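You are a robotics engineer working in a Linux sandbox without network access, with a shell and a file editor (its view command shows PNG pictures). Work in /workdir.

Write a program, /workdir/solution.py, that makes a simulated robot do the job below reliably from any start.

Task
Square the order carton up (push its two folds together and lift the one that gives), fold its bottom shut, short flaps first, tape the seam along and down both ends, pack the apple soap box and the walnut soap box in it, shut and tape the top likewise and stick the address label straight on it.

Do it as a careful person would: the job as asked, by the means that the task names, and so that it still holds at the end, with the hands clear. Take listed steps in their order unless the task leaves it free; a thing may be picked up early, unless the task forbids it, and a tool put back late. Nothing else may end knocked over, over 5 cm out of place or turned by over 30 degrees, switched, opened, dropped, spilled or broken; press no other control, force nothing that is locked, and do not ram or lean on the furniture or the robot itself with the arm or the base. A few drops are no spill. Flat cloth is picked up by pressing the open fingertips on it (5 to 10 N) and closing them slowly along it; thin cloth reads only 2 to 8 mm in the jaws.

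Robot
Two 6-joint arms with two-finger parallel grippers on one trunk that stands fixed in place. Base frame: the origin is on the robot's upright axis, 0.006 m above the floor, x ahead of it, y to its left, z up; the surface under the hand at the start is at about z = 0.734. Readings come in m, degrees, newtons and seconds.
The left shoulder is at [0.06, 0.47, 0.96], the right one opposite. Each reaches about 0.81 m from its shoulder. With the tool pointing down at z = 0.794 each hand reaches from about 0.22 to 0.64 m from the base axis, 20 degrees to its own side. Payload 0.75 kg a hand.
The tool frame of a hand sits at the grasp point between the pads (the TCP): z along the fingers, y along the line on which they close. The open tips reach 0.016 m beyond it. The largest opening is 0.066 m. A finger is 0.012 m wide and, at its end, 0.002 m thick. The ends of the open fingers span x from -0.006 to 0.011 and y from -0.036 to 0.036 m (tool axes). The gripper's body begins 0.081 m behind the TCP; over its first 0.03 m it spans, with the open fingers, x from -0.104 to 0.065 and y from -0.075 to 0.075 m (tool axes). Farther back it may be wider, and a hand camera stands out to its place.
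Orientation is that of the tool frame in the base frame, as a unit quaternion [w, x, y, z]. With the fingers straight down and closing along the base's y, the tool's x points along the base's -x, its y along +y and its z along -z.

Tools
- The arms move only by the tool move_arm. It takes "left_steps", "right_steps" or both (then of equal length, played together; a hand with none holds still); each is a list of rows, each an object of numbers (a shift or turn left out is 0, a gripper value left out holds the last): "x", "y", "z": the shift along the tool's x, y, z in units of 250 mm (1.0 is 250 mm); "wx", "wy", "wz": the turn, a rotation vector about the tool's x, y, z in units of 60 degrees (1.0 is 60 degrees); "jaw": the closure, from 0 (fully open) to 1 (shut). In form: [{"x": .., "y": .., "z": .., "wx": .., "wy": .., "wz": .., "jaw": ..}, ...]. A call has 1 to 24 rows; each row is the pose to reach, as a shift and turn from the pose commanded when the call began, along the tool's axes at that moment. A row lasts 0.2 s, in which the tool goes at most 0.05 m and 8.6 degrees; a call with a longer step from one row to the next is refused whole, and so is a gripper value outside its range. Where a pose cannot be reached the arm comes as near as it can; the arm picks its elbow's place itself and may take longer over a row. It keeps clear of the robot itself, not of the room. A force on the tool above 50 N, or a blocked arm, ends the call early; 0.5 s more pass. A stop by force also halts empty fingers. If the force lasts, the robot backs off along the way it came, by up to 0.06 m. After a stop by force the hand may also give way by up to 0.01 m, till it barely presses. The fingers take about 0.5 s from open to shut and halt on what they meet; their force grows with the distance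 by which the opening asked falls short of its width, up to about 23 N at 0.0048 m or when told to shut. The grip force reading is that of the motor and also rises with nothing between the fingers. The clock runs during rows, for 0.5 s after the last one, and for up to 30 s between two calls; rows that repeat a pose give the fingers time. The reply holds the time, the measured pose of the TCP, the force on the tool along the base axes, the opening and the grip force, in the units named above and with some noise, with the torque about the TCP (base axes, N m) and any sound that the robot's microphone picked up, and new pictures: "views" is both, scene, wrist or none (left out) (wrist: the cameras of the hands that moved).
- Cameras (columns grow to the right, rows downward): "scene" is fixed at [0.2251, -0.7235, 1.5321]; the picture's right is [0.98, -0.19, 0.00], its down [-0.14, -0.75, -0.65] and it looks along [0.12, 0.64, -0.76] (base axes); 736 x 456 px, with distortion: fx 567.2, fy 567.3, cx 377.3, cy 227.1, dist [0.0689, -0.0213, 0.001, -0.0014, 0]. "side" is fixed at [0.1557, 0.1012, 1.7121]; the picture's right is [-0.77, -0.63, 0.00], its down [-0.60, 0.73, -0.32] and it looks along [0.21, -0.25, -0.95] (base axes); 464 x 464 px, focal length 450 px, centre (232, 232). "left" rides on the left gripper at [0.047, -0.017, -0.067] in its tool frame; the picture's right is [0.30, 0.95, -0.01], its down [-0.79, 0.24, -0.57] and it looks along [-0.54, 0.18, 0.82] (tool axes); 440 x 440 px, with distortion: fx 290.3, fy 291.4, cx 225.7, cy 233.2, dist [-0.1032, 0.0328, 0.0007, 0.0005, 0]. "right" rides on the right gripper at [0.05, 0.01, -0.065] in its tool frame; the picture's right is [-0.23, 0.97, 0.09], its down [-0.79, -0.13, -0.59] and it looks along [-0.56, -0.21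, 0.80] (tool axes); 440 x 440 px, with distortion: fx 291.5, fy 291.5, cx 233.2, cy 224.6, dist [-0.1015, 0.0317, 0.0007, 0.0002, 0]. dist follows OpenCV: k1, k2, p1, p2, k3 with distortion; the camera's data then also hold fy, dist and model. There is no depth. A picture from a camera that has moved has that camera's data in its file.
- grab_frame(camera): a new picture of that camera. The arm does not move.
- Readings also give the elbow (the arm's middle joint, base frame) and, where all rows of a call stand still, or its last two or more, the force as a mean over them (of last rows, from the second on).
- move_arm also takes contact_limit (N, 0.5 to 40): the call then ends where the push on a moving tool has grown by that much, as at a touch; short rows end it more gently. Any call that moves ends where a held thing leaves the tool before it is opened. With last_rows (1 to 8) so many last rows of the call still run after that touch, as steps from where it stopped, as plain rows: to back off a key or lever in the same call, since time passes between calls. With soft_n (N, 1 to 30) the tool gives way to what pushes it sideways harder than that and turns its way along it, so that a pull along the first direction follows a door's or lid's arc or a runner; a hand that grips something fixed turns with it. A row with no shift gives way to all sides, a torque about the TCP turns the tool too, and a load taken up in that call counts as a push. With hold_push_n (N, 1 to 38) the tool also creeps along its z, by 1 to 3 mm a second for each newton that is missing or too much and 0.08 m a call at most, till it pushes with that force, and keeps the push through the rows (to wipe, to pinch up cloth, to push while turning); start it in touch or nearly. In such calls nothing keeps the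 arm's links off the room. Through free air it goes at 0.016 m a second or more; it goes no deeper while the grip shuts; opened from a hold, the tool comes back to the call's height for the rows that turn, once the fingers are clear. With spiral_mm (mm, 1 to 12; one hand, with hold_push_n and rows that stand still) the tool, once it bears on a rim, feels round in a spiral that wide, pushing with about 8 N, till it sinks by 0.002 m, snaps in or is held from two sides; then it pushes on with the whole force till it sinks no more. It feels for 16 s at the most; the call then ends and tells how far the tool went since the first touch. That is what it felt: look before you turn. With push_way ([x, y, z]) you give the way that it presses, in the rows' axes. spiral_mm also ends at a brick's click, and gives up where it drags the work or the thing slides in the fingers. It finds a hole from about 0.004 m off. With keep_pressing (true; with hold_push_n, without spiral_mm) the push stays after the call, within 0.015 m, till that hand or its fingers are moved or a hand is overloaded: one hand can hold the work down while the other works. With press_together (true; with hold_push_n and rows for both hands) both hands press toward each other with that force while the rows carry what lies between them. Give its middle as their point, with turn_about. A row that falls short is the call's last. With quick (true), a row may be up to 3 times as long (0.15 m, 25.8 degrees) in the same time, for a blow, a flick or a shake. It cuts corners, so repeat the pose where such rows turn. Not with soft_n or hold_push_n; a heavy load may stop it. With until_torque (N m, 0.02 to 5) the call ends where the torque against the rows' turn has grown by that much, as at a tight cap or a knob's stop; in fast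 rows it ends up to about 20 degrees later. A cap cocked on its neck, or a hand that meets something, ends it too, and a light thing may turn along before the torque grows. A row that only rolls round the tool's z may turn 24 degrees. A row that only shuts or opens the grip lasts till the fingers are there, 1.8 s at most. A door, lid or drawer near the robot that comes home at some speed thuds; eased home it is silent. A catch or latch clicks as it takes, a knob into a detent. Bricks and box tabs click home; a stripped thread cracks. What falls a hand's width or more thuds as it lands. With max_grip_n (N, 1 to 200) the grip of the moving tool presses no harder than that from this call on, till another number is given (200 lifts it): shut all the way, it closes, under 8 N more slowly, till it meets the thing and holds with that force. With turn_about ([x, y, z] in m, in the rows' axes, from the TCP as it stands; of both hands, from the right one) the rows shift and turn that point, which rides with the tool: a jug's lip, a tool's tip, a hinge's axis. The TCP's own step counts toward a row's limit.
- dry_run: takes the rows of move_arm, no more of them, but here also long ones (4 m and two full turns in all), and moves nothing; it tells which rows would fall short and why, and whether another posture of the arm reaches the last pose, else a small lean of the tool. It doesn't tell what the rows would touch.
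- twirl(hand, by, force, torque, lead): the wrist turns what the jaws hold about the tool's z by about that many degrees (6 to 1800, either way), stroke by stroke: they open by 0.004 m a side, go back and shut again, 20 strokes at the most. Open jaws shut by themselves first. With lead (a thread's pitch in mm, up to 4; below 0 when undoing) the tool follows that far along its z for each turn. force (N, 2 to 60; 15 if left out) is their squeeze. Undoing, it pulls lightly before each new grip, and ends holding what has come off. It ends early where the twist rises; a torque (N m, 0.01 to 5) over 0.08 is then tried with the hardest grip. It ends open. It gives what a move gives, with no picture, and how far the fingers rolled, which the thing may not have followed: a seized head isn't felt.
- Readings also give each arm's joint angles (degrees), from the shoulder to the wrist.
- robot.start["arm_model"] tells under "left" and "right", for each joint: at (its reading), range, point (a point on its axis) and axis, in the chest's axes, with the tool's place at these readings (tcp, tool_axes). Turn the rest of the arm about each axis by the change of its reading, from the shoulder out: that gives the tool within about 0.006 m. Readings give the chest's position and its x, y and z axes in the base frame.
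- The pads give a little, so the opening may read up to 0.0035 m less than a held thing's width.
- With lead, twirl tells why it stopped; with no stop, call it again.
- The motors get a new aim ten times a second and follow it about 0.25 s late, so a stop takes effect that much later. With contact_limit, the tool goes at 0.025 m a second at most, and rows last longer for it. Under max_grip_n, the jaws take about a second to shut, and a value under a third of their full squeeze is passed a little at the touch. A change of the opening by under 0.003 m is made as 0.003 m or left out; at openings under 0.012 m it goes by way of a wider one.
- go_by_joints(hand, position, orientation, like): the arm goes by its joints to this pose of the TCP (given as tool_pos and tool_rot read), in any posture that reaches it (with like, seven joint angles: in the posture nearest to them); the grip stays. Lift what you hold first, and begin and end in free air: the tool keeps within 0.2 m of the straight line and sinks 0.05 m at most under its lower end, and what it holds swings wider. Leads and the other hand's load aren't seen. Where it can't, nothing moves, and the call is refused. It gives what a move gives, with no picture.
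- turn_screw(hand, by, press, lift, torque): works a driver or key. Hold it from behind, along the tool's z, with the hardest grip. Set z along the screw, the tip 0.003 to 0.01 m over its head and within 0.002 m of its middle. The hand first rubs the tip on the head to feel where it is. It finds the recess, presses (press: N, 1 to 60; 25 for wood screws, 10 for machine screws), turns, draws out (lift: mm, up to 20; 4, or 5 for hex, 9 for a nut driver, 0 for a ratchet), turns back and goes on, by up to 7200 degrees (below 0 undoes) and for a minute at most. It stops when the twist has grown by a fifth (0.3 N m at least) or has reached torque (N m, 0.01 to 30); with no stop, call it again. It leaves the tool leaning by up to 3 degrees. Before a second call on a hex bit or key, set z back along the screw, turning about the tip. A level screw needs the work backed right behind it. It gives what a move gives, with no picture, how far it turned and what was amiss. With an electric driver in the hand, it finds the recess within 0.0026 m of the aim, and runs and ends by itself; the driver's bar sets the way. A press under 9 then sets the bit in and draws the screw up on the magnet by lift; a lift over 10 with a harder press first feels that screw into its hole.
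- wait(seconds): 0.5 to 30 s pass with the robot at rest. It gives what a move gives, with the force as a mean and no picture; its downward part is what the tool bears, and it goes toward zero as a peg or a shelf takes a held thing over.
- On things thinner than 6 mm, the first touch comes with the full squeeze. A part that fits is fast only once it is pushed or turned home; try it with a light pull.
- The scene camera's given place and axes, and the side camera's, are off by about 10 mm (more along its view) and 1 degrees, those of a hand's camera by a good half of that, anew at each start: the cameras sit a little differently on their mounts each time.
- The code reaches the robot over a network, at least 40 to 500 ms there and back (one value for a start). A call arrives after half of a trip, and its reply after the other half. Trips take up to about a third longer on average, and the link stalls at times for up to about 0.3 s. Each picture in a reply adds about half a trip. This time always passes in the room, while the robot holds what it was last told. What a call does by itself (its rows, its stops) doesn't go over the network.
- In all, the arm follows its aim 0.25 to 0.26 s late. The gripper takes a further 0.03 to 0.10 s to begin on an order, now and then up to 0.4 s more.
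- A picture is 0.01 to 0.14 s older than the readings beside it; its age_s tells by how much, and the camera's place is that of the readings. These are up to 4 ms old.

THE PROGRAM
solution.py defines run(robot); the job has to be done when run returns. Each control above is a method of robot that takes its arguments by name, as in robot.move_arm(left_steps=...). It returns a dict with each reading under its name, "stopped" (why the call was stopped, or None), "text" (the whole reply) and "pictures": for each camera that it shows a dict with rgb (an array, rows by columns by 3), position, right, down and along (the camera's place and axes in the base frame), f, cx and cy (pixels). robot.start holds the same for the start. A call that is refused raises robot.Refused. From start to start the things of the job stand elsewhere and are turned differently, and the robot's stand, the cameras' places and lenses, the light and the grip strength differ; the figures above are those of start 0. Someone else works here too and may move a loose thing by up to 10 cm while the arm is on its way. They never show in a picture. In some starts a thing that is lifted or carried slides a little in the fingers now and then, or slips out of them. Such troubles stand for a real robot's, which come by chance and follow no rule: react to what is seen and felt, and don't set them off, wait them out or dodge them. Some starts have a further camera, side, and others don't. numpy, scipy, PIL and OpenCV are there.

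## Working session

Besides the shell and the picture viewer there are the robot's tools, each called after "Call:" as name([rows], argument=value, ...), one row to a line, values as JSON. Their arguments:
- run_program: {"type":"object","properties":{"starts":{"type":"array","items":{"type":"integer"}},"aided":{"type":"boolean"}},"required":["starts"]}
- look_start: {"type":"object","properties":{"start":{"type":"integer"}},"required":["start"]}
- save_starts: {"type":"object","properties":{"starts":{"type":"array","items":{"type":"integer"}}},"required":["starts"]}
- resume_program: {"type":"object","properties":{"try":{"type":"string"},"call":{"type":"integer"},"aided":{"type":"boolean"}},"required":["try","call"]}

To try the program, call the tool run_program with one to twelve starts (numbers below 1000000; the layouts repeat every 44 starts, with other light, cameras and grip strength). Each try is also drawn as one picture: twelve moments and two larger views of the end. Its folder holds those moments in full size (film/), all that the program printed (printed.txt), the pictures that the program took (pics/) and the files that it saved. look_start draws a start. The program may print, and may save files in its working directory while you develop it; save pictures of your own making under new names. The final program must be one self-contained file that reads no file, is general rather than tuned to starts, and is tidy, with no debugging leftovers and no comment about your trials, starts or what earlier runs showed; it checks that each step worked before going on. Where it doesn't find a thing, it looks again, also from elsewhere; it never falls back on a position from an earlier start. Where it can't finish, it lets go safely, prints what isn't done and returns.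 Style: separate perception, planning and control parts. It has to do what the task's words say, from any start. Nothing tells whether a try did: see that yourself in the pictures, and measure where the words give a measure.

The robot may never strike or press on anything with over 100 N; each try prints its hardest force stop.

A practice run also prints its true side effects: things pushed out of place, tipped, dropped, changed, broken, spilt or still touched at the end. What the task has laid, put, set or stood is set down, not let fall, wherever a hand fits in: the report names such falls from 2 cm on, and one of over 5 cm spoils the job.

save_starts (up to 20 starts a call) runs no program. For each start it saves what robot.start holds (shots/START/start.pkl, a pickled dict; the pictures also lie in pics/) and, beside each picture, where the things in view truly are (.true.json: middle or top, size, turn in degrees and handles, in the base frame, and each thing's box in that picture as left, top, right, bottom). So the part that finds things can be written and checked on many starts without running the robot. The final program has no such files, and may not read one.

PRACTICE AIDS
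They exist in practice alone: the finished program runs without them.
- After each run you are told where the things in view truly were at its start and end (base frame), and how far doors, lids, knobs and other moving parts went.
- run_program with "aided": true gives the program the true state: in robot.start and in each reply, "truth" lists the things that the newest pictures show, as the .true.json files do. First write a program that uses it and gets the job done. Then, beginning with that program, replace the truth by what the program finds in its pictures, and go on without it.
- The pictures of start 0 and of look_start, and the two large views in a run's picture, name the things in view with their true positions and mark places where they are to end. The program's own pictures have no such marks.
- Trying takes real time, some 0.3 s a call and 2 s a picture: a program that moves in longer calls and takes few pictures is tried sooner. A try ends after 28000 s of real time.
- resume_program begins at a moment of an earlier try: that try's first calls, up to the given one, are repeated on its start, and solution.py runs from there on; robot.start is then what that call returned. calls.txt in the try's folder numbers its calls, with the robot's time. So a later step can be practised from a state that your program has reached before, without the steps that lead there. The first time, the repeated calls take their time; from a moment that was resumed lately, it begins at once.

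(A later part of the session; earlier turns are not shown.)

Call:
run_program(starts=[2210,2211,2212,2213,2214,2215,2217,2218])

```text
start 2210: the program ran to its end; ended at 1536 s after 733 calls; force stops 0; side effects: none; picture: runs/119_start2210/film.png
truly, at the start (base frame, m): order carton middle [0.397, -0.128, 0.745], turned -81.0 degrees; apple soap box middle [0.311, 0.205, 0.758], turned 55.0 degrees; order carton inside top [0.352, -0.135, 0.822], turned -81.0 degrees; walnut soap box middle [0.279, 0.048, 0.758], turned -10.0 degrees; address label middle [0.508, 0.094, 0.819], turned -114.0 degrees; label feeder middle [0.532, 0.084, 0.781], turned -114.0 degrees; order carton left bottom flap middle [0.307, -0.106, 0.752], turned to 0.0 degrees (shut 90.0, open 0.0); order carton front bottom flap middle [0.309, -0.141, 0.745], turned to 0.0 degrees (shut 90.0, open 0.0); order carton left wall middle [0.391, -0.093, 0.752], turned to 2.0 degrees (shut 90.0, open 0.0); order carton back bottom flap middle [0.332, -0.29, 0.754], turned to 0.0 degrees (shut 90.0, open 0.0); order carton back wall middle [0.419, -0.276, 0.754], turned to 178.0 degrees (shut 90.0, open 0.0); order carton left top flap middle [0.475, -0.08, 0.752], turned to 0.0 degrees (shut 90.0, open 0.0); order carton right bottom flap middle [0.341, -0.324, 0.748], turned to -0.0 degrees (shut 90.0, open 0.0); order carton front top flap middle [0.484, -0.114, 0.745], turned to 0.0 degrees (shut 90.0, open 0.0); order carton right wall middle [0.425, -0.311, 0.748], turned to 2.0 degrees (shut 90.0, open 0.0); order carton back top flap middle [0.507, -0.263, 0.754], turned to 0.0 degrees (shut 90.0, open 0.0)
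truly, at the end (base frame, m): order carton middle [0.466, -0.046, 0.796], turned -41.0 degrees; address label middle [0.414, -0.103, 0.848], turned -132.0 degrees; red tape gun middle [0.427, -0.482, 0.772], turned 30.0 degrees
truly, parts that move: order carton left bottom flap turns from 90 (shut) to 0 (open) degrees: 0 at the start, 0 to 155.1 on the way, 89.7 at the end; order carton front bottom flap turns from 90 (shut) to 0 (open) degrees: 0 at the start, 0 to 90.4 on the way, 90 at the end; order carton left wall turns from 90 (shut) to 0 (open) degrees: 2 at the start, 2 to 134.9 on the way, 87.4 at the end; order carton back bottom flap turns from 90 (shut) to 0 (open) degrees: 0 at the start, 0 to 90.4 on the way, 90 at the end; order carton back wall turns from 90 (shut) to 0 (open) degrees: 178 at the start, 45.1 to 178 on the way, 92.6 at the end; order carton left top flap turns from 90 (shut) to 0 (open) degrees: 0 at the start, 0 to 156 on the way, 94.6 at the end; order carton right bottom flap turns from 90 (shut) to 0 (open) degrees: -0 at the start, -0 to 156.2 on the way, 89.7 at the end; order carton front top flap turns from 90 (shut) to 0 (open) degrees: 0 at the start, -1.9 to 90.4 on the way, 90.4 at the end
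The carton is packed, taped and labelled.

start 2211: the program ran to its end; ended at 1803 s after 825 calls; force stops 0; side effects: none; picture: runs/119_start2211/film.png
truly, at the start (base frame, m): order carton middle [0.363, -0.004, 0.738], turned -84.0 degrees; apple soap box middle [0.301, 0.303, 0.751], turned -150.0 degrees; order carton inside top [0.319, -0.009, 0.814], turned -84.0 degrees; walnut soap box middle [0.36, 0.153, 0.751], turned -86.0 degrees; address label middle [0.46, 0.245, 0.811], turned -86.0 degrees; label feeder middle [0.486, 0.248, 0.773], turned -86.0 degrees; order carton left bottom flap middle [0.275, 0.022, 0.744], turned to 0.0 degrees (shut 90.0, open 0.0); order carton front bottom flap middle [0.275, -0.013, 0.738], turned to 0.0 degrees (shut 90.0, open 0.0); order carton back bottom flap middle [0.29, -0.162, 0.747], turned to 0.0 degrees (shut 90.0, open 0.0); order carton left wall middle [0.36, 0.031, 0.744], turned to 2.0 degrees (shut 90.0, open 0.0); order carton back wall middle [0.378, -0.153, 0.747], turned to 178.0 degrees (shut 90.0, open 0.0); order carton left top flap middle [0.444, 0.039, 0.744], turned to 0.0 degrees (shut 90.0, open 0.0); order carton front top flap middle [0.452, 0.004, 0.738], turned to 0.0 degrees (shut 90.0, open 0.0); order carton back top flap middle [0.466, -0.145, 0.747], turned to 0.0 degrees (shut 90.0, open 0.0)
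truly, at the end (base frame, m): order carton middle [0.466, -0.039, 0.788], turned -42.0 degrees; address label middle [0.534, 0.282, 0.811], turned -157.0 degrees; red tape gun middle [0.452, -0.477, 0.765], turned -25.0 degrees; label feeder middle [0.486, 0.247, 0.773], turned -85.0 degrees
truly, parts that move: order carton left bottom flap turns from 90 (shut) to 0 (open) degrees: 0 at the start, 0 to 155.8 on the way, 89.9 at the end; order carton front bottom flap turns from 90 (shut) to 0 (open) degrees: 0 at the start, 0 to 90.4 on the way, 90 at the end; order carton back bottom flap turns from 90 (shut) to 0 (open) degrees: 0 at the start, 0 to 90.4 on the way, 90 at the end; order carton left wall turns from 90 (shut) to 0 (open) degrees: 2 at the start, 2 to 135 on the way, 87.5 at the end; order carton back wall turns from 90 (shut) to 0 (open) degrees: 178 at the start, 45 to 178 on the way, 92.5 at the end; order carton left top flap turns from 90 (shut) to 0 (open) degrees: 0 at the start, 0 to 155.7 on the way, 92.6 at the end; order carton front top flap turns from 90 (shut) to 0 (open) degrees: 0 at the start, -0.3 to 90.4 on the way, 90.4 at the end; order carton back top flap turns from 90 (shut) to 0 (open) degrees: 0 at the start, -1.6 to 90.5 on the way, 90.4 at the end
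Trouble: no way to move the walnut
Trouble: the feeder is not to be seen
Trouble: the feeder is not to be seen
Trouble: the feeder is not to be seen
Trouble: the feeder is not to be seen
Trouble: the feeder is not to be seen
Trouble: the feeder is not to be seen
Not done: lay the label on the carton; press the label on; leave the tape gun as it lay

start 2212: the program ran to its end; ended at 1835 s after 892 calls; force stops 0; side effects: none; picture: runs/119_start2212/film.png
truly, at the start (base frame, m): order carton middle [0.419, -0.272, 0.732], turned -76.0 degrees; apple soap box middle [0.407, 0.004, 0.745], turned 90.0 degrees; order carton inside top [0.376, -0.283, 0.808], turned -76.0 degrees; walnut soap box middle [0.506, 0.127, 0.745], turned -142.0 degrees; address label middle [0.602, 0.031, 0.805], turned -80.0 degrees; order carton left bottom flap middle [0.328, -0.259, 0.738], turned to 0.0 degrees (shut 90.0, open 0.0); order carton front bottom flap middle [0.333, -0.294, 0.732], turned to 0.0 degrees (shut 90.0, open 0.0); order carton left wall middle [0.411, -0.238, 0.738], turned to 2.0 degrees (shut 90.0, open 0.0); order carton left top flap middle [0.493, -0.218, 0.738], turned to 0.0 degrees (shut 90.0, open 0.0); order carton back bottom flap middle [0.369, -0.439, 0.741], turned to 0.0 degrees (shut 90.0, open 0.0); order carton front top flap middle [0.505, -0.251, 0.732], turned to 0.0 degrees (shut 90.0, open 0.0); label feeder middle [0.628, 0.035, 0.767], turned -80.0 degrees; order carton back wall middle [0.455, -0.418, 0.741], turned to 178.0 degrees (shut 90.0, open 0.0); order carton right bottom flap middle [0.381, -0.473, 0.734], turned to -0.0 degrees (shut 90.0, open 0.0); order carton right wall middle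 [0.464, -0.452, 0.734], turned to 2.0 degrees (shut 90.0, open 0.0); order carton back top flap middle [0.542, -0.396, 0.741], turned to 0.0 degrees (shut 90.0, open 0.0)
truly, at the end (base frame, m): order carton middle [0.434, 0.006, 0.782], turned -73.0 degrees; apple soap box middle [0.389, -0.039, 0.752], turned -162.0 degrees; order carton inside top [0.36, -0.017, 0.738], turned -73.0 degrees; walnut soap box middle [0.549, 0.285, 0.745], turned -139.0 degrees; address label middle [0.602, 0.031, 0.805], turned -80.0 degrees; red tape gun middle [0.436, -0.691, 0.759], turned -19.0 degrees; order carton left top flap middle [0.328, 0.087, 0.867], turned to 0.0 degrees (shut 90.0, open 0.0); order carton left wall middle [0.328, 0.087, 0.782], turned to 87.5 degrees (shut 90.0, open 0.0)
truly, parts that move: order carton left bottom flap turns from 90 (shut) to 0 (open) degrees: 0 at the start, -0.2 to 155.6 on the way, 90 at the end; order carton front bottom flap turns from 90 (shut) to 0 (open) degrees: 0 at the start, 0 to 90.4 on the way, 90.3 at the end; order carton left wall turns from 90 (shut) to 0 (open) degrees: 2 at the start, 2 to 135 on the way, 87.5 at the end; order carton left top flap turns from 90 (shut) to 0 (open) degrees: 0 at the start, 0 to 0 on the way, 0 at the end; order carton back bottom flap turns from 90 (shut) to 0 (open) degrees: 0 at the start, 0 to 90.4 on the way, 90.3 at the end; order carton front top flap turns from 90 (shut) to 0 (open) degrees: 0 at the start, -0.4 to 1.7 on the way, 1 at the end; order carton back wall turns from 90 (shut) to 0 (open) degrees: 178 at the start, 45 to 178 on the way, 92.5 at the end; order carton right bottom flap turns from 90 (shut) to 0 (open) degrees: -0 at the start, -0 to 155.9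 on the way, 90 at the end
Trouble: the carton is not to be seen
Trouble: the carton is not to be seen
Trouble: the carton is not to be seen
Trouble: the carton is not to be seen
Trouble: the carton is not to be seen
Trouble: the carton is not to be seen
Trouble: the carton is not to be seen
Trouble: the carton is not to be seen
Not done: pack the walnut soap box; fold the top's short flaps; shut and tape the top; lay the label on the carton; press the label on; leave the tape gun as it lay

start 2213: the program ran to its end; ended at 1193 s after 648 calls; force stops 0; side effects: none; picture: runs/119_start2213/film.png
truly, at the start (base frame, m): order carton middle [0.421, -0.025, 0.745], turned -93.0 degrees; apple soap box middle [0.358, 0.151, 0.758], turned -104.0 degrees; order carton inside top [0.376, -0.022, 0.822], turned -93.0 degrees; walnut soap box middle [0.443, 0.287, 0.758], turned 45.0 degrees; address label middle [0.583, 0.276, 0.819], turned -97.0 degrees; order carton back bottom flap middle [0.324, -0.17, 0.754], turned to 0.0 degrees (shut 90.0, open 0.0); order carton front bottom flap middle [0.332, -0.02, 0.745], turned to 0.0 degrees (shut 90.0, open 0.0); order carton left bottom flap middle [0.338, 0.015, 0.752], turned to 0.0 degrees (shut 90.0, open 0.0); order carton back wall middle [0.413, -0.174, 0.754], turned to 178.0 degrees (shut 90.0, open 0.0); order carton left wall middle [0.423, 0.01, 0.752], turned to 2.0 degrees (shut 90.0, open 0.0); label feeder middle [0.609, 0.273, 0.781], turned -97.0 degrees; order carton back top flap middle [0.502, -0.179, 0.754], turned to 0.0 degrees (shut 90.0, open 0.0); order carton front top flap middle [0.509, -0.029, 0.745], turned to 0.0 degrees (shut 90.0, open 0.0);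 order carton left top flap middle [0.507, 0.006, 0.752], turned to 0.0 degrees (shut 90.0, open 0.0); red tape gun middle [0.52, -0.371, 0.772], turned -31.0 degrees
truly, at the end (base frame, m): order carton middle [0.46, -0.038, 0.796], turned -40.0 degrees; address label middle [0.408, -0.092, 0.848], turned -131.0 degrees; red tape gun middle [0.517, -0.368, 0.772], turned -30.0 degrees
truly, parts that move: order carton back bottom flap turns from 90 (shut) to 0 (open) degrees: 0 at the start, 0 to 90.5 on the way, 90.2 at the end; order carton front bottom flap turns from 90 (shut) to 0 (open) degrees: 0 at the start, 0 to 90.6 on the way, 90.2 at the end; order carton left bottom flap turns from 90 (shut) to 0 (open) degrees: 0 at the start, 0 to 155.8 on the way, 89.9 at the end; order carton back wall turns from 90 (shut) to 0 (open) degrees: 178 at the start, 45 to 178 on the way, 91.5 at the end; order carton left wall turns from 90 (shut) to 0 (open) degrees: 2 at the start, 2 to 135 on the way, 88.5 at the end; order carton back top flap turns from 90 (shut) to 0 (open) degrees: 0 at the start, -2 to 90.6 on the way, 90.4 at the end; order carton front top flap turns from 90 (shut) to 0 (open) degrees: 0 at the start, -2 to 90.5 on the way, 90.4 at the end; order carton left top flap turns from 90 (shut) to 0 (open) degrees: 0 at the start, 0 to 155.9 on the way, 93 at the end
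The carton is packed, taped and labelled.

start 2214: the program ran to its end; ended at 1312 s after 700 calls; force stops 0; side effects: none; picture: runs/119_start2214/film.png
truly, at the start (base frame, m): order carton middle [0.32, -0.17, 0.736], turned -76.0 degrees; apple soap box middle [0.3, 0.13, 0.749], turned -56.0 degrees; order carton inside top [0.276, -0.18, 0.813], turned -76.0 degrees; walnut soap box middle [0.396, 0.015, 0.749], turned -173.0 degrees; address label middle [0.553, -0.005, 0.809], turned -83.0 degrees; order carton left wall middle [0.311, -0.135, 0.742], turned to 2.0 degrees (shut 90.0, open 0.0); order carton left bottom flap middle [0.229, -0.156, 0.742], turned to 0.0 degrees (shut 90.0, open 0.0); order carton left top flap middle [0.394, -0.115, 0.742], turned to 0.0 degrees (shut 90.0, open 0.0); order carton front bottom flap middle [0.233, -0.191, 0.736], turned to 0.0 degrees (shut 90.0, open 0.0); order carton front top flap middle [0.406, -0.149, 0.736], turned to 0.0 degrees (shut 90.0, open 0.0); order carton back wall middle [0.355, -0.315, 0.745], turned to 178.0 degrees (shut 90.0, open 0.0); order carton back bottom flap middle [0.269, -0.336, 0.745], turned to 0.0 degrees (shut 90.0, open 0.0); order carton back top flap middle [0.441, -0.294, 0.745], turned to 0.0 degrees (shut 90.0, open 0.0); label feeder middle [0.578, -0.002, 0.772], turned -83.0 degrees; order carton right wall middle [0.363, -0.35, 0.738], turned to 2.0 degrees (shut 90.0, open 0.0); order carton right bottom flap middle [0.281, -0.369, 0.738], turned to -0.0 degrees (shut 90.0, open 0.0)
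truly, at the end (base frame, m): order carton middle [0.439, -0.063, 0.786], turned -40.0 degrees; address label middle [0.387, -0.121, 0.839], turned -131.0 degrees; red tape gun middle [0.362, -0.532, 0.763], turned -40.0 degrees; order carton back wall middle [0.344, -0.184, 0.786], turned to 92.6 degrees (shut 90.0, open 0.0); order carton back top flap middle [0.369, -0.155, 0.837], turned to 90.4 degrees (shut 90.0, open 0.0)
truly, parts that move: order carton left wall turns from 90 (shut) to 0 (open) degrees: 2 at the start, 2 to 135 on the way, 87.4 at the end; order carton left bottom flap turns from 90 (shut) to 0 (open) degrees: 0 at the start, 0 to 155.9 on the way, 89.9 at the end; order carton left top flap turns from 90 (shut) to 0 (open) degrees: 0 at the start, 0 to 155.5 on the way, 91.8 at the end; order carton front bottom flap turns from 90 (shut) to 0 (open) degrees: 0 at the start, 0 to 90.4 on the way, 90 at the end; order carton front top flap turns from 90 (shut) to 0 (open) degrees: 0 at the start, -0.1 to 90.4 on the way, 90.3 at the end; order carton back wall turns from 90 (shut) to 0 (open) degrees: 178 at the start, 45 to 178 on the way, 92.6 at the end; order carton back bottom flap turns from 90 (shut) to 0 (open) degrees: 0 at the start, 0 to 90.4 on the way, 90.1 at the end; order carton back top flap turns from 90 (shut) to 0 (open) degrees: 0 at the start, -0.1 to 90.4 on the way, 90.4 at the end
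Trouble: stopped in row 8 (left hand): the held thing left the tool; the commanded pose is now the measured one
The carton is packed, taped and labelled.

start 2215: the program ran to its end; ended at 1301 s after 669 calls; force stops 0; side effects: none; picture: runs/119_start2215/film.png
truly, at the start (base frame, m): order carton middle [0.42, -0.177, 0.749], turned -99.0 degrees; apple soap box middle [0.241, 0.066, 0.762], turned -174.0 degrees; order carton inside top [0.376, -0.17, 0.825], turned -99.0 degrees; walnut soap box middle [0.462, 0.032, 0.762], turned -177.0 degrees; address label middle [0.457, 0.184, 0.822], turned -95.0 degrees; label feeder middle [0.483, 0.182, 0.784], turned -95.0 degrees; order carton left bottom flap middle [0.342, -0.129, 0.755], turned to 0.0 degrees (shut 90.0, open 0.0); order carton front bottom flap middle [0.332, -0.163, 0.749], turned to 0.0 degrees (shut 90.0, open 0.0); order carton left wall middle [0.426, -0.142, 0.755], turned to 2.0 degrees (shut 90.0, open 0.0); order carton back bottom flap middle [0.308, -0.311, 0.758], turned to 0.0 degrees (shut 90.0, open 0.0); order carton left top flap middle [0.509, -0.156, 0.755], turned to 0.0 degrees (shut 90.0, open 0.0); order carton back wall middle [0.396, -0.325, 0.758], turned to 178.0 degrees (shut 90.0, open 0.0); order carton front top flap middle [0.508, -0.191, 0.749], turned to 0.0 degrees (shut 90.0, open 0.0); order carton right bottom flap middle [0.307, -0.346, 0.751], turned to -0.0 degrees (shut 90.0, open 0.0); order carton right wall middle [0.39, -0.36, 0.751], turned to 2.0 degrees (shut 90.0, open 0.0); order carton back top flap middle [0.484, -0.339, 0.758], turned to 0.0 degrees (shut 90.0, open 0.0)
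truly, at the end (base frame, m): order carton middle [0.451, -0.036, 0.799], turned -40.0 degrees; address label middle [0.396, -0.093, 0.852], turned -129.0 degrees; red tape gun middle [0.411, -0.549, 0.776], turned 23.0 degrees; label feeder middle [0.483, 0.182, 0.784], turned -95.0 degrees
truly, parts that move: order carton left bottom flap turns from 90 (shut) to 0 (open) degrees: 0 at the start, 0 to 155.4 on the way, 89.9 at the end; order carton front bottom flap turns from 90 (shut) to 0 (open) degrees: 0 at the start, 0 to 90.4 on the way, 90 at the end; order carton left wall turns from 90 (shut) to 0 (open) degrees: 2 at the start, 2 to 135 on the way, 87.4 at the end; order carton back bottom flap turns from 90 (shut) to 0 (open) degrees: 0 at the start, 0 to 90.4 on the way, 90.1 at the end; order carton left top flap turns from 90 (shut) to 0 (open) degrees: 0 at the start, 0 to 155.7 on the way, 92.5 at the end; order carton back wall turns from 90 (shut) to 0 (open) degrees: 178 at the start, 45 to 178 on the way, 92.6 at the end; order carton front top flap turns from 90 (shut) to 0 (open) degrees: 0 at the start, -0.7 to 90.4 on the way, 90.3 at the end; order carton right bottom flap turns from 90 (shut) to 0 (open) degrees: -0 at the start, -0 to 156.5 on the way, 89.8 at the end
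The carton is packed, taped and labelled.

start 2217: the program ran to its end; ended at 1015 s after 353 calls; force stops 0; side effects: order box left bottom is still touched; picture: runs/119_start2217/film.png
truly, at the start (base frame, m): order carton middle [0.428, -0.178, 0.739], turned -93.0 degrees; apple soap box middle [0.444, -0.005, 0.752], turned -174.0 degrees; order carton inside top [0.383, -0.176, 0.815], turned -93.0 degrees; walnut soap box middle [0.404, 0.181, 0.752], turned -25.0 degrees; address label middle [0.583, 0.079, 0.812], turned -94.0 degrees; order carton left bottom flap middle [0.344, -0.139, 0.745], turned to 0.0 degrees (shut 90.0, open 0.0); order carton front bottom flap middle [0.339, -0.174, 0.739], turned to 0.0 degrees (shut 90.0, open 0.0); order carton left wall middle [0.429, -0.143, 0.745], turned to 2.0 degrees (shut 90.0, open 0.0); order carton back bottom flap middle [0.332, -0.324, 0.748], turned to 0.0 degrees (shut 90.0, open 0.0); label feeder middle [0.609, 0.077, 0.774], turned -94.0 degrees; order carton left top flap middle [0.514, -0.147, 0.745], turned to 0.0 degrees (shut 90.0, open 0.0); order carton back wall middle [0.421, -0.328, 0.748], turned to 178.0 degrees (shut 90.0, open 0.0); order carton front top flap middle [0.517, -0.182, 0.739], turned to 0.0 degrees (shut 90.0, open 0.0); order carton right bottom flap middle [0.335, -0.359, 0.741], turned to -0.0 degrees (shut 90.0, open 0.0); order carton right wall middle [0.42, -0.363, 0.741], turned to 2.0 degrees (shut 90.0, open 0.0); order carton back top flap middle [0.51, -0.332, 0.748], turned to 0.0 degrees (shut 90.0, open 0.0)
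truly, at the end (base frame, m): order carton middle [0.231, 0.471, 0.87], turned -54.0 degrees; apple soap box middle [0.567, 0.383, 0.752], turned 141.0 degrees; order carton inside top [0.28, 0.434, 0.934], turned -54.0 degrees; walnut soap box middle [0.405, 0.304, 0.752], turned -26.0 degrees; address label middle [0.583, 0.079, 0.812], turned -94.0 degrees; order carton left bottom flap middle [0.25, 0.485, 0.982], turned to 103.7 degrees (shut 90.0, open 0.0); order carton left wall middle [0.247, 0.537, 0.988], turned to 90.2 degrees (shut 90.0, open 0.0); order carton back bottom flap middle [0.328, 0.398, 0.999], turned to 0.0 degrees (shut 90.0, open 0.0); order carton front bottom flap middle [0.2, 0.4, 0.914], turned to 0.3 degrees (shut 90.0, open 0.0); order carton back wall middle [0.359, 0.469, 0.955], turned to 89.8 degrees (shut 90.0, open 0.0); order carton right bottom flap middle [0.311, 0.389, 0.886], turned to 92.0 degrees (shut 90.0, open 0.0); order carton back top flap middle [0.389, 0.54, 0.912], turned to -0.2 degrees (shut 90.0, open 0.0); order carton front top flap middle [0.262, 0.542, 0.826], turned to 0.3 degrees (shut 90.0, open 0.0); order carton right wall middle [0.343, 0.403, 0.838], turned to 90.2 degrees (shut 90.0, open 0.0); order carton right top flap middle [0.372, 0.471, 0.796], turned to 1.0 degrees (shut 90.0, open 0.0); red tape gun middle [0.473, -0.554, 0.766], turned -27.0 degrees
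truly, parts that move: order carton left bottom flap turns from 90 (shut) to 0 (open) degrees: 0 at the start, 0 to 155 on the way, 103.7 at the end; order carton front bottom flap turns from 90 (shut) to 0 (open) degrees: 0 at the start, 0 to 0.3 on the way, 0.3 at the end; order carton left wall turns from 90 (shut) to 0 (open) degrees: 2 at the start, 2 to 135 on the way, 90.2 at the end; order carton back bottom flap turns from 90 (shut) to 0 (open) degrees: 0 at the start, 0 to 0 on the way, 0 at the end; order carton left top flap turns from 90 (shut) to 0 (open) degrees: 0 at the start, 0 to 3.1 on the way, 3.1 at the end; order carton back wall turns from 90 (shut) to 0 (open) degrees: 178 at the start, 45 to 178 on the way, 89.8 at the end; order carton front top flap turns from 90 (shut) to 0 (open) degrees: 0 at the start, 0 to 1.3 on the way, 0.3 at the end; order carton right bottom flap turns from 90 (shut) to 0 (open) degrees: -0 at the start, -0 to 156.1 on the way, 92 at the end
Trouble: the carton is not to be seen
Trouble: the carton is not to be seen
Trouble: the carton is not to be seen
Trouble: the carton is not to be seen
Trouble: no place to work on the carton
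Trouble: the carton is not to be seen
Not done: fold the bottom's short flaps; shut and tape the bottom; turn the carton over; pack the apple soap box; pack the walnut soap box; fold the top's short flaps; shut and tape the top; lay the label on the carton; press the label on; leave the tape gun as it lay

start 2218: the program ran to its end; ended at 1272 s after 671 calls; force stops 0; side effects: none; picture: runs/119_start2218/film.png
truly, at the start (base frame, m): order carton middle [0.282, -0.131, 0.742], turned -73.0 degrees; apple soap box middle [0.24, 0.169, 0.755], turned -157.0 degrees; order carton inside top [0.24, -0.144, 0.819], turned -73.0 degrees; walnut soap box middle [0.337, 0.15, 0.755], turned 108.0 degrees; address label middle [0.47, 0.073, 0.816], turned -66.0 degrees; label feeder middle [0.494, 0.083, 0.778], turned -66.0 degrees; order carton left top flap middle [0.353, -0.072, 0.749], turned to 0.0 degrees (shut 90.0, open 0.0); order carton left wall middle [0.272, -0.098, 0.749], turned to 2.0 degrees (shut 90.0, open 0.0); order carton front top flap middle [0.367, -0.104, 0.742], turned to 0.0 degrees (shut 90.0, open 0.0); order carton left bottom flap middle [0.191, -0.123, 0.749], turned to 0.0 degrees (shut 90.0, open 0.0); order carton back top flap middle [0.412, -0.248, 0.751], turned to 0.0 degrees (shut 90.0, open 0.0); order carton front bottom flap middle [0.198, -0.158, 0.742], turned to 0.0 degrees (shut 90.0, open 0.0); order carton back wall middle [0.327, -0.274, 0.751], turned to 178.0 degrees (shut 90.0, open 0.0); order carton back bottom flap middle [0.242, -0.301, 0.751], turned to 0.0 degrees (shut 90.0, open 0.0); carton leaflet middle [0.691, -0.242, 0.873], turned -93.0 degrees
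truly, at the end (base frame, m): order carton middle [0.442, -0.068, 0.793], turned -41.0 degrees; address label middle [0.389, -0.125, 0.845], turned -132.0 degrees; red tape gun middle [0.405, -0.495, 0.769], turned -17.0 degrees; order carton back wall middle [0.346, -0.188, 0.793], turned to 92.0 degrees (shut 90.0, open 0.0); order carton back top flap middle [0.371, -0.159, 0.843], turned to 90.4 degrees (shut 90.0, open 0.0)
truly, parts that move: order carton left top flap turns from 90 (shut) to 0 (open) degrees: 0 at the start, 0 to 155.8 on the way, 92.3 at the end; order carton left wall turns from 90 (shut) to 0 (open) degrees: 2 at the start, 2 to 135 on the way, 88 at the end; order carton front top flap turns from 90 (shut) to 0 (open) degrees: 0 at the start, 0 to 90.4 on the way, 90.3 at the end; order carton left bottom flap turns from 90 (shut) to 0 (open) degrees: 0 at the start, 0 to 155.5 on the way, 89.9 at the end; order carton back top flap turns from 90 (shut) to 0 (open) degrees: 0 at the start, -0.2 to 90.5 on the way, 90.4 at the end; order carton front bottom flap turns from 90 (shut) to 0 (open) degrees: 0 at the start, 0 to 90.4 on the way, 90.1 at the end; order carton back wall turns from 90 (shut) to 0 (open) degrees: 178 at the start, 45 to 178 on the way, 92 at the end; order carton back bottom flap turns from 90 (shut) to 0 (open) degrees: 0 at the start, 0 to 90.5 on the way, 90.1 at the end
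The carton is packed, taped and labelled.
```

```bash
cd /workdir && ls runs | grep 119 && cat runs/119_start2211/printed.txt && echo ---- && cat runs/119_start2212/printed.txt && echo ---- && cat runs/119_start2217/printed.txt
```

```text
107_start119
112_start119
113_start119
114_start119
115_start119
117_start119
119_start2210
119_start2211
119_start2212
119_start2213
119_start2214
119_start2215
119_start2217
119_start2218
Trouble: no way to move the walnut
Trouble: the feeder is not to be seen
Trouble: the feeder is not to be seen
Trouble: the feeder is not to be seen
Trouble: the feeder is not to be seen
Trouble: the feeder is not to be seen
Trouble: the feeder is not to be seen
Not done: lay the label on the carton; press the label on; leave the tape gun as it lay
----
Trouble: the carton is not to be seen
Trouble: the carton is not to be seen
Trouble: the carton is not to be seen
Trouble: the carton is not to be seen
Trouble: the carton is not to be seen
Trouble: the carton is not to be seen
Trouble: the carton is not to be seen
Trouble: the carton is not to be seen
Not done: pack the walnut soap box; fold the top's short flaps; shut and tape the top; lay the label on the carton; press the label on; leave the tape gun as it lay
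----
Trouble: the carton is not to be seen
Trouble: the carton is not to be seen
Trouble: the carton is not to be seen
Trouble: the carton is not to be seen
Trouble: no place to work on the carton
Trouble: the carton is not to be seen
Not done: fold the bottom's short flaps; shut and tape the bottom; turn the carton over; pack the apple soap box; pack the walnut soap box; fold the top's short flaps; shut and tape the top; lay the label on the carton; press the label on; leave the tape gun as it lay
```

```bash
cd /workdir && cat src/80_job.py src/90_run.py
```

```text
# ======================================================================================
# The job
# ======================================================================================

TABLE_GUESS = 0.737
SEARCHES = {  # where on the table to search: the thing at the middle of that area, its half size, turns and step
    "carton": (LyingCarton(0.39, -0.13, -90, TABLE_GUESS), (0.22, 0.3), (42, 3.5), 0.012),
    "leaflet": (Leaflet(0.75, -0.15, -90, TABLE_GUESS), (0.2, 0.4), (40, 4), 0.012),
    "feeder": (Feeder(0.5, 0.15, -90, TABLE_GUESS), (0.27, 0.4), (64, 8), 0.009),
    "gun": (Gun(0.46, -0.55, 10, TABLE_GUESS), (0.22, 0.22), (77, 7), 0.009),
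    **{name: (Soap(0.45, 0.1, 0, TABLE_GUESS).changed(tint=tint), (0.3, 0.45), (84, 12), 0.007) for name, tint in Soap.tints.items()}}


class Worker:
    """Looking and reaching, as all steps of the job use them."""

    def __init__(self, robot):
        self.robot, self.things, self.views = robot, {}, []
        self.carried = {}  # for a hand: the name of a thing, how it lay, and the hand's pose on it
        self.calibration = Calibration(robot.start["pictures"])
        self.fixed = [name for name in self.calibration.cameras if name not in HANDS]
        self.arms = Arms(robot, self.calibration.arms)
        self.planner = Planner(self.arms, self.things)
        self.mounts = {hand: inverse(self.arms.read_pose(hand)) @ self.view(hand, robot.start).given for hand in HANDS}

    def view(self, camera, reply=None, margin=0.008):
        picture = (reply or self.robot.grab_frame(camera=camera))["pictures"][camera]
        joints, gaps = ({hand: read(hand) for hand in HANDS} for read in (self.arms.joints, self.arms.opening))
        return self.calibration.prepare(View(camera, picture, joints, gaps), margin)

    def look(self, *hands, margin=0.008):
        return [self.view(camera, margin=margin) for camera in (*self.fixed, *hands)]

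    def go(self, hand, q, gap=None):
        gap = self.arms.gap[hand] if gap is None else gap
        if abs(q - self.arms.goal[hand]).max() > 0.002 or gap != self.arms.gap[hand]:
            path = self.planner.route(hand, q, max(gap, self.arms.gap[hand]))
            self.arms.travel(hand, path, gap, 0.6 if len(self.arms.load[hand].half) else 1.0)

    def approach(self, motion):
        """Bring the hands to where a motion begins, the one whose place is free first."""
        moves = list(zip(motion.hands, (q[0] for q in motion.q), motion.keys[0].gap))
        moves.sort(key=lambda move: -self.arms.models[move[0]].boxes(*move[1:]).clearance(self.arms.boxes(OTHER[move[0]])))
        for move in moves:
            self.go(*move)

    def park(self, *hands):
        for hand in hands:
            q = np.radians([-25 if hand == "right" else 0, -62, 150, 0, 55, 0])
            if abs(q - self.arms.goal[hand]).max() > 0.01:
                self.go(hand, q)
                self.arms.restate(hand)

    def look_at(self, hand, target, distances=(0.25, 0.4), slant=0.4, way=-UP):
        poses = self.planner.viewpoints(hand, self.mounts[hand], target, distances, slant, 250, way)
        self.approach(self.planner.choose("look there", poses, margin=0.03))
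        return self.view(hand)

    def search(self, name, views):
        thing, half, turns, step = SEARCHES[name]
        table = self.things["carton"].table if self.things else TABLE_GUESS
        return locate(turned(thing.changed(table=table), *turns), views, half, step, 5)

    def showing(self, name, views):
        """The views, less the parts in which other things stand in front of this one."""
        others = sum((thing.solids() for other, thing in self.things.items() if other != name), Boxes())
        return [view.past(others, self.things[name].solids().corners().mean((0, 1))) for view in views]

    def track(self, name, *hands, **expected):
        """Find a thing where it is expected, else round about, else from other places. Gives it as it is now."""
        thing = self.things[name] = self.things[name].changed(**expected)
        self.views = self.look(*hands)
        for wide in (0, 1, 1, 2, 2):
            views = self.showing(name, self.views)
            found = follow(thing, views, wide)
            CMP(name, found, views)  #D
            if convincing(found, views):
                self.things[name] = found
                return found
            if wide:
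                free = [hand for hand in HANDS if self.arms.free(hand)]
                if not free:
                    break
                hand = min(free, key=lambda hand: np.linalg.norm(Arm(hand).shoulder - thing.place) - 0.2 * (hand in hands))
                self.park(*set(free) - {hand})
                close = self.look_at(hand, thing.solids().corners().mean((0, 1)), (0.3, 0.45))
                self.park(hand)
                self.views = [close] + self.look()
        raise Trouble(f"the {name} is not to be seen")

    def track_after(self, name, motion, **expected):
        """Find a thing where a motion should have left it."""
        T = motion.keys[-1].work.T[0] @ inverse(motion.keys[0].work.T[0]) @ self.things[name].T
        return self.track(name, *motion.hands, x=T[0, 3], y=T[1, 3], yaw=azimuth(T[:3, 0]), **expected)

    def notice_changes(self):
        """Has a loose thing gone from its place to another one that the last views show?"""
        moved = False
        for name in {*LOOSE, "feeder"} & set(self.things):
            thing, views = self.things[name], self.showing(name, self.views)
            if not convincing(thing, views):
                found = follow(thing, views, 1)
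                if convincing(found, views) and apart(found, thing) > 0.012 and agreement(found, views)[0] > 0.6:
                    D("moved!", name); CMP(name, found, views)  #D
                    self.things[name], moved = found, True
        return moved

    def reach(self, purpose, name, make, **choices):
        """Choose a motion on a thing and go to its start. Look again from there, and start anew if anything has moved."""
        for _ in range(4):
            before = self.things[name]
            motion = self.planner.choose(purpose, self.planner.options(name, before, make, **choices), [name])
            D(purpose, {k: v for k, v in motion.choice.items() if np.isscalar(v) or k == 'styles'}, motion.cost)  #D
            self.approach(motion)
            if apart(before, self.track(name, *filter(self.arms.free, motion.hands))) < 0.01 and not self.notice_changes():
                self.approach(motion)  # a hand may have gone to look
                motion = next(alternatives(make, self.things[name], **only(motion.choice)))
                self.arms.start(motion)
                return motion
        raise Trouble(f"the {name} doesn't stay where it is")

    def holds(self, hand, thing):
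        return abs(self.arms.opening(hand) + 0.001 - thing.breadth) < 0.006

    def take_hold(self, hand, name):
        self.arms.grip(hand, self.things[name].squeeze)
        if not self.holds(hand, self.things[name]):
            raise Trouble(f"the {name} is not between the fingers")

    def take(self, name, **skill):
        motion = self.reach(f"take the {name}", name, **skill)
        hand, thing = motion.hands[0], self.things[name]
        self.arms.play(motion, 0)
        self.arms.true_up([hand])
        self.take_hold(hand, name)
        self.carried[hand] = name, self.things.pop(name), motion.grip
        self.arms.carry(hand, thing.solids().at(inverse(thing.T @ motion.grip)), thing.weight)
        self.arms.play(motion, 1)

    def put_back(self, hand):
        """Lay what the hand carries where it lay, or else find where it has fallen."""
        name, thing, grip = self.carried[hand]
        if self.holds(hand, thing):
            ways = alternatives(laying, thing=close_to(thing), hand=[hand], grip=[grip])
            motion = self.planner.choose(f"put the {name} back", ways, margin=0)
            self.approach(motion)
            self.arms.true_up([hand])
            self.arms.play(motion, 0)
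            self.things[name] = motion.choice["thing"]
        else:
            motion, below = None, self.arms.pose(hand) @ inverse(grip)
            self.things[name] = thing.changed(x=below[0, 3], y=below[1, 3], yaw=azimuth(below[:3, 0]))
        del self.carried[hand]
        self.arms.release(hand, thing.gap)
        if motion:
            self.arms.play(motion, 1)

    def withdraw(self):
        """Stop pushing, let go of what is not being carried, and draw the hands back from whatever they touch."""
        with suppress(Trouble):  # a stop ends the push as well
            self.arms.play(self.arms.here(HANDS).to(force=0, rows=4))
        for hand in HANDS:
            if self.arms.free(hand) and self.arms.opening(hand) > self.arms.gap[hand] + 0.003:
                self.arms.release(hand, min(self.arms.opening(hand) + 0.02, OPEN))
            if self.arms.boxes(hand).clearance(self.planner.obstacles([hand])) < 0.015:
                self.arms.play(self.planner.retreat(hand))

    def let_go(self):
        """From whatever the hands were doing, put down what they carry and bring them clear."""
        self.withdraw()
        self.park(*set(HANDS) - set(self.carried))
        for hand in list(self.carried):
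            self.put_back(hand)
            self.park(hand)

    def calibration_views(self, hand, carton, count=7):
        """Pictures of the flat carton from postures that differ as much as they can."""
        postures = np.zeros((0, 6))
        for farthest, slant in ((0.45, 0.6), (0.55, 0.8), (0.62, 0.9), (0.7, 0.9)):
            if len(postures) < 30:
                poses = self.planner.viewpoints(hand, self.mounts[hand], carton.middle[:3, 3], (farthest - 0.17, farthest), slant, 400)
                q = np.reshape([motion.q[0][0] for motion in self.planner.feasible(poses, margin=0.05)], (-1, 6))
                postures = np.vstack([postures, q[(headroom(q) > 10) & (abs(q[:, 3]) < 1.7) & (abs(q[:, 4]) > 0.25)]])
        chosen = [postures[0]]
        for _ in range(count):
            chosen.append(postures[np.linalg.norm((postures[:, None] - chosen) * [2, 2, 2, 1, 1.5, 0.6], axis=2).min(1).argmax()])
        views = []
        for q in sorted(chosen[1:], key=lambda q: q[5]):
            self.go(hand, q)
            views.append(self.view(hand, margin=0.025))
        self.park(hand)
        return views

    def calibrate(self):
        """Find the errors of the arms' and cameras' readings, and the table's height, from the flat carton."""
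        self.things.clear()
        first = self.search("carton", [self.view(self.fixed[0], self.robot.start, 0.025)])
        self.things.update(carton=first, unexplored=Unexplored(0, 0, 0, TABLE_GUESS))
        for hand in HANDS:
            self.arms.restate(hand)
        self.park(*HANDS)
        for enough in (0.72, 0.62, 0.5):
            views = self.look(margin=0.025)
            finds = [refine(first, views[:1])] + [self.search("carton", [view]) for view in views]
            carton = max(finds, key=lambda find: max(evidence(find, [view]) for view in views) * resemblance(find, views))
            for hand in HANDS:
                views += self.calibration_views(hand, carton)
            carton = self.calibration.begin(carton, views, self.mounts)
            CMP("carton", carton, views)  #D
            if all(agreement(carton, [view for view in views if view.name == hand])[0] > enough for hand in HANDS):
                self.things["carton"] = carton
                return views
            self.calibration.adopt(0 * self.calibration.x)
            first = carton
        raise Trouble("the flat carton is not to be found")

    def survey(self):
        """Find all the things and the table's edge, and refine the calibration on them."""
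        earlier = self.calibrate()
        views, missing, table = self.look(), list(SEARCHES)[1:], self.things["carton"].table
        for scatter in (0, 0.1, 0.1):
            for hand, spots in (("left", ((0.42, 0.28), (0.42, 0.05))), ("right", ((0.46, -0.53),))):
                spots = self.planner.random.uniform(-scatter, scatter, 2) + spots
                views += [self.look_at(hand, np.array([x, y, table]), (0.4, 0.48), 0.25) for x, y in spots]
                self.park(hand)
            for name in list(missing):
                thing = self.search(name, views)
                CMP(name, thing, views)  #D
                if convincing(thing, views):
                    self.things[name] = thing
                    missing.remove(name)
            if not missing:
                break
        if set(missing) - {"leaflet"}:
            raise Trouble("not to be found: " + ", ".join(missing))
        del self.things["unexplored"]
        things = self.calibration.improve(list(self.things.values()), earlier + views, (3, 2, 1.5, 1))
        self.things.update(zip(list(self.things), things))
        self.planner.table_edge = table_edge(things, earlier + views)
        D("edge", self.planner.table_edge[:2, [0, 3]].ravel())  #D


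def run(robot):
    job = Job(robot)

    def succeeds(*actions):
        try:
            for action in actions:
                action()
        except Exception as trouble:  # whatever has gone wrong, the hands must end up clear
            D(traceback.format_exc())  #D
            print("Trouble:", trouble)
            return False
        return True

    for k, (_, step) in enumerate(job.steps()):
        if not succeeds(step) and not any(succeeds(job.recover, step) for _ in range(5)):
            succeeds(job.let_go) or succeeds(job.withdraw)
            print("Not done:", "; ".join(words for words, _ in job.steps()[k:]))
            return
    print("The carton is packed, taped and labelled.")
```

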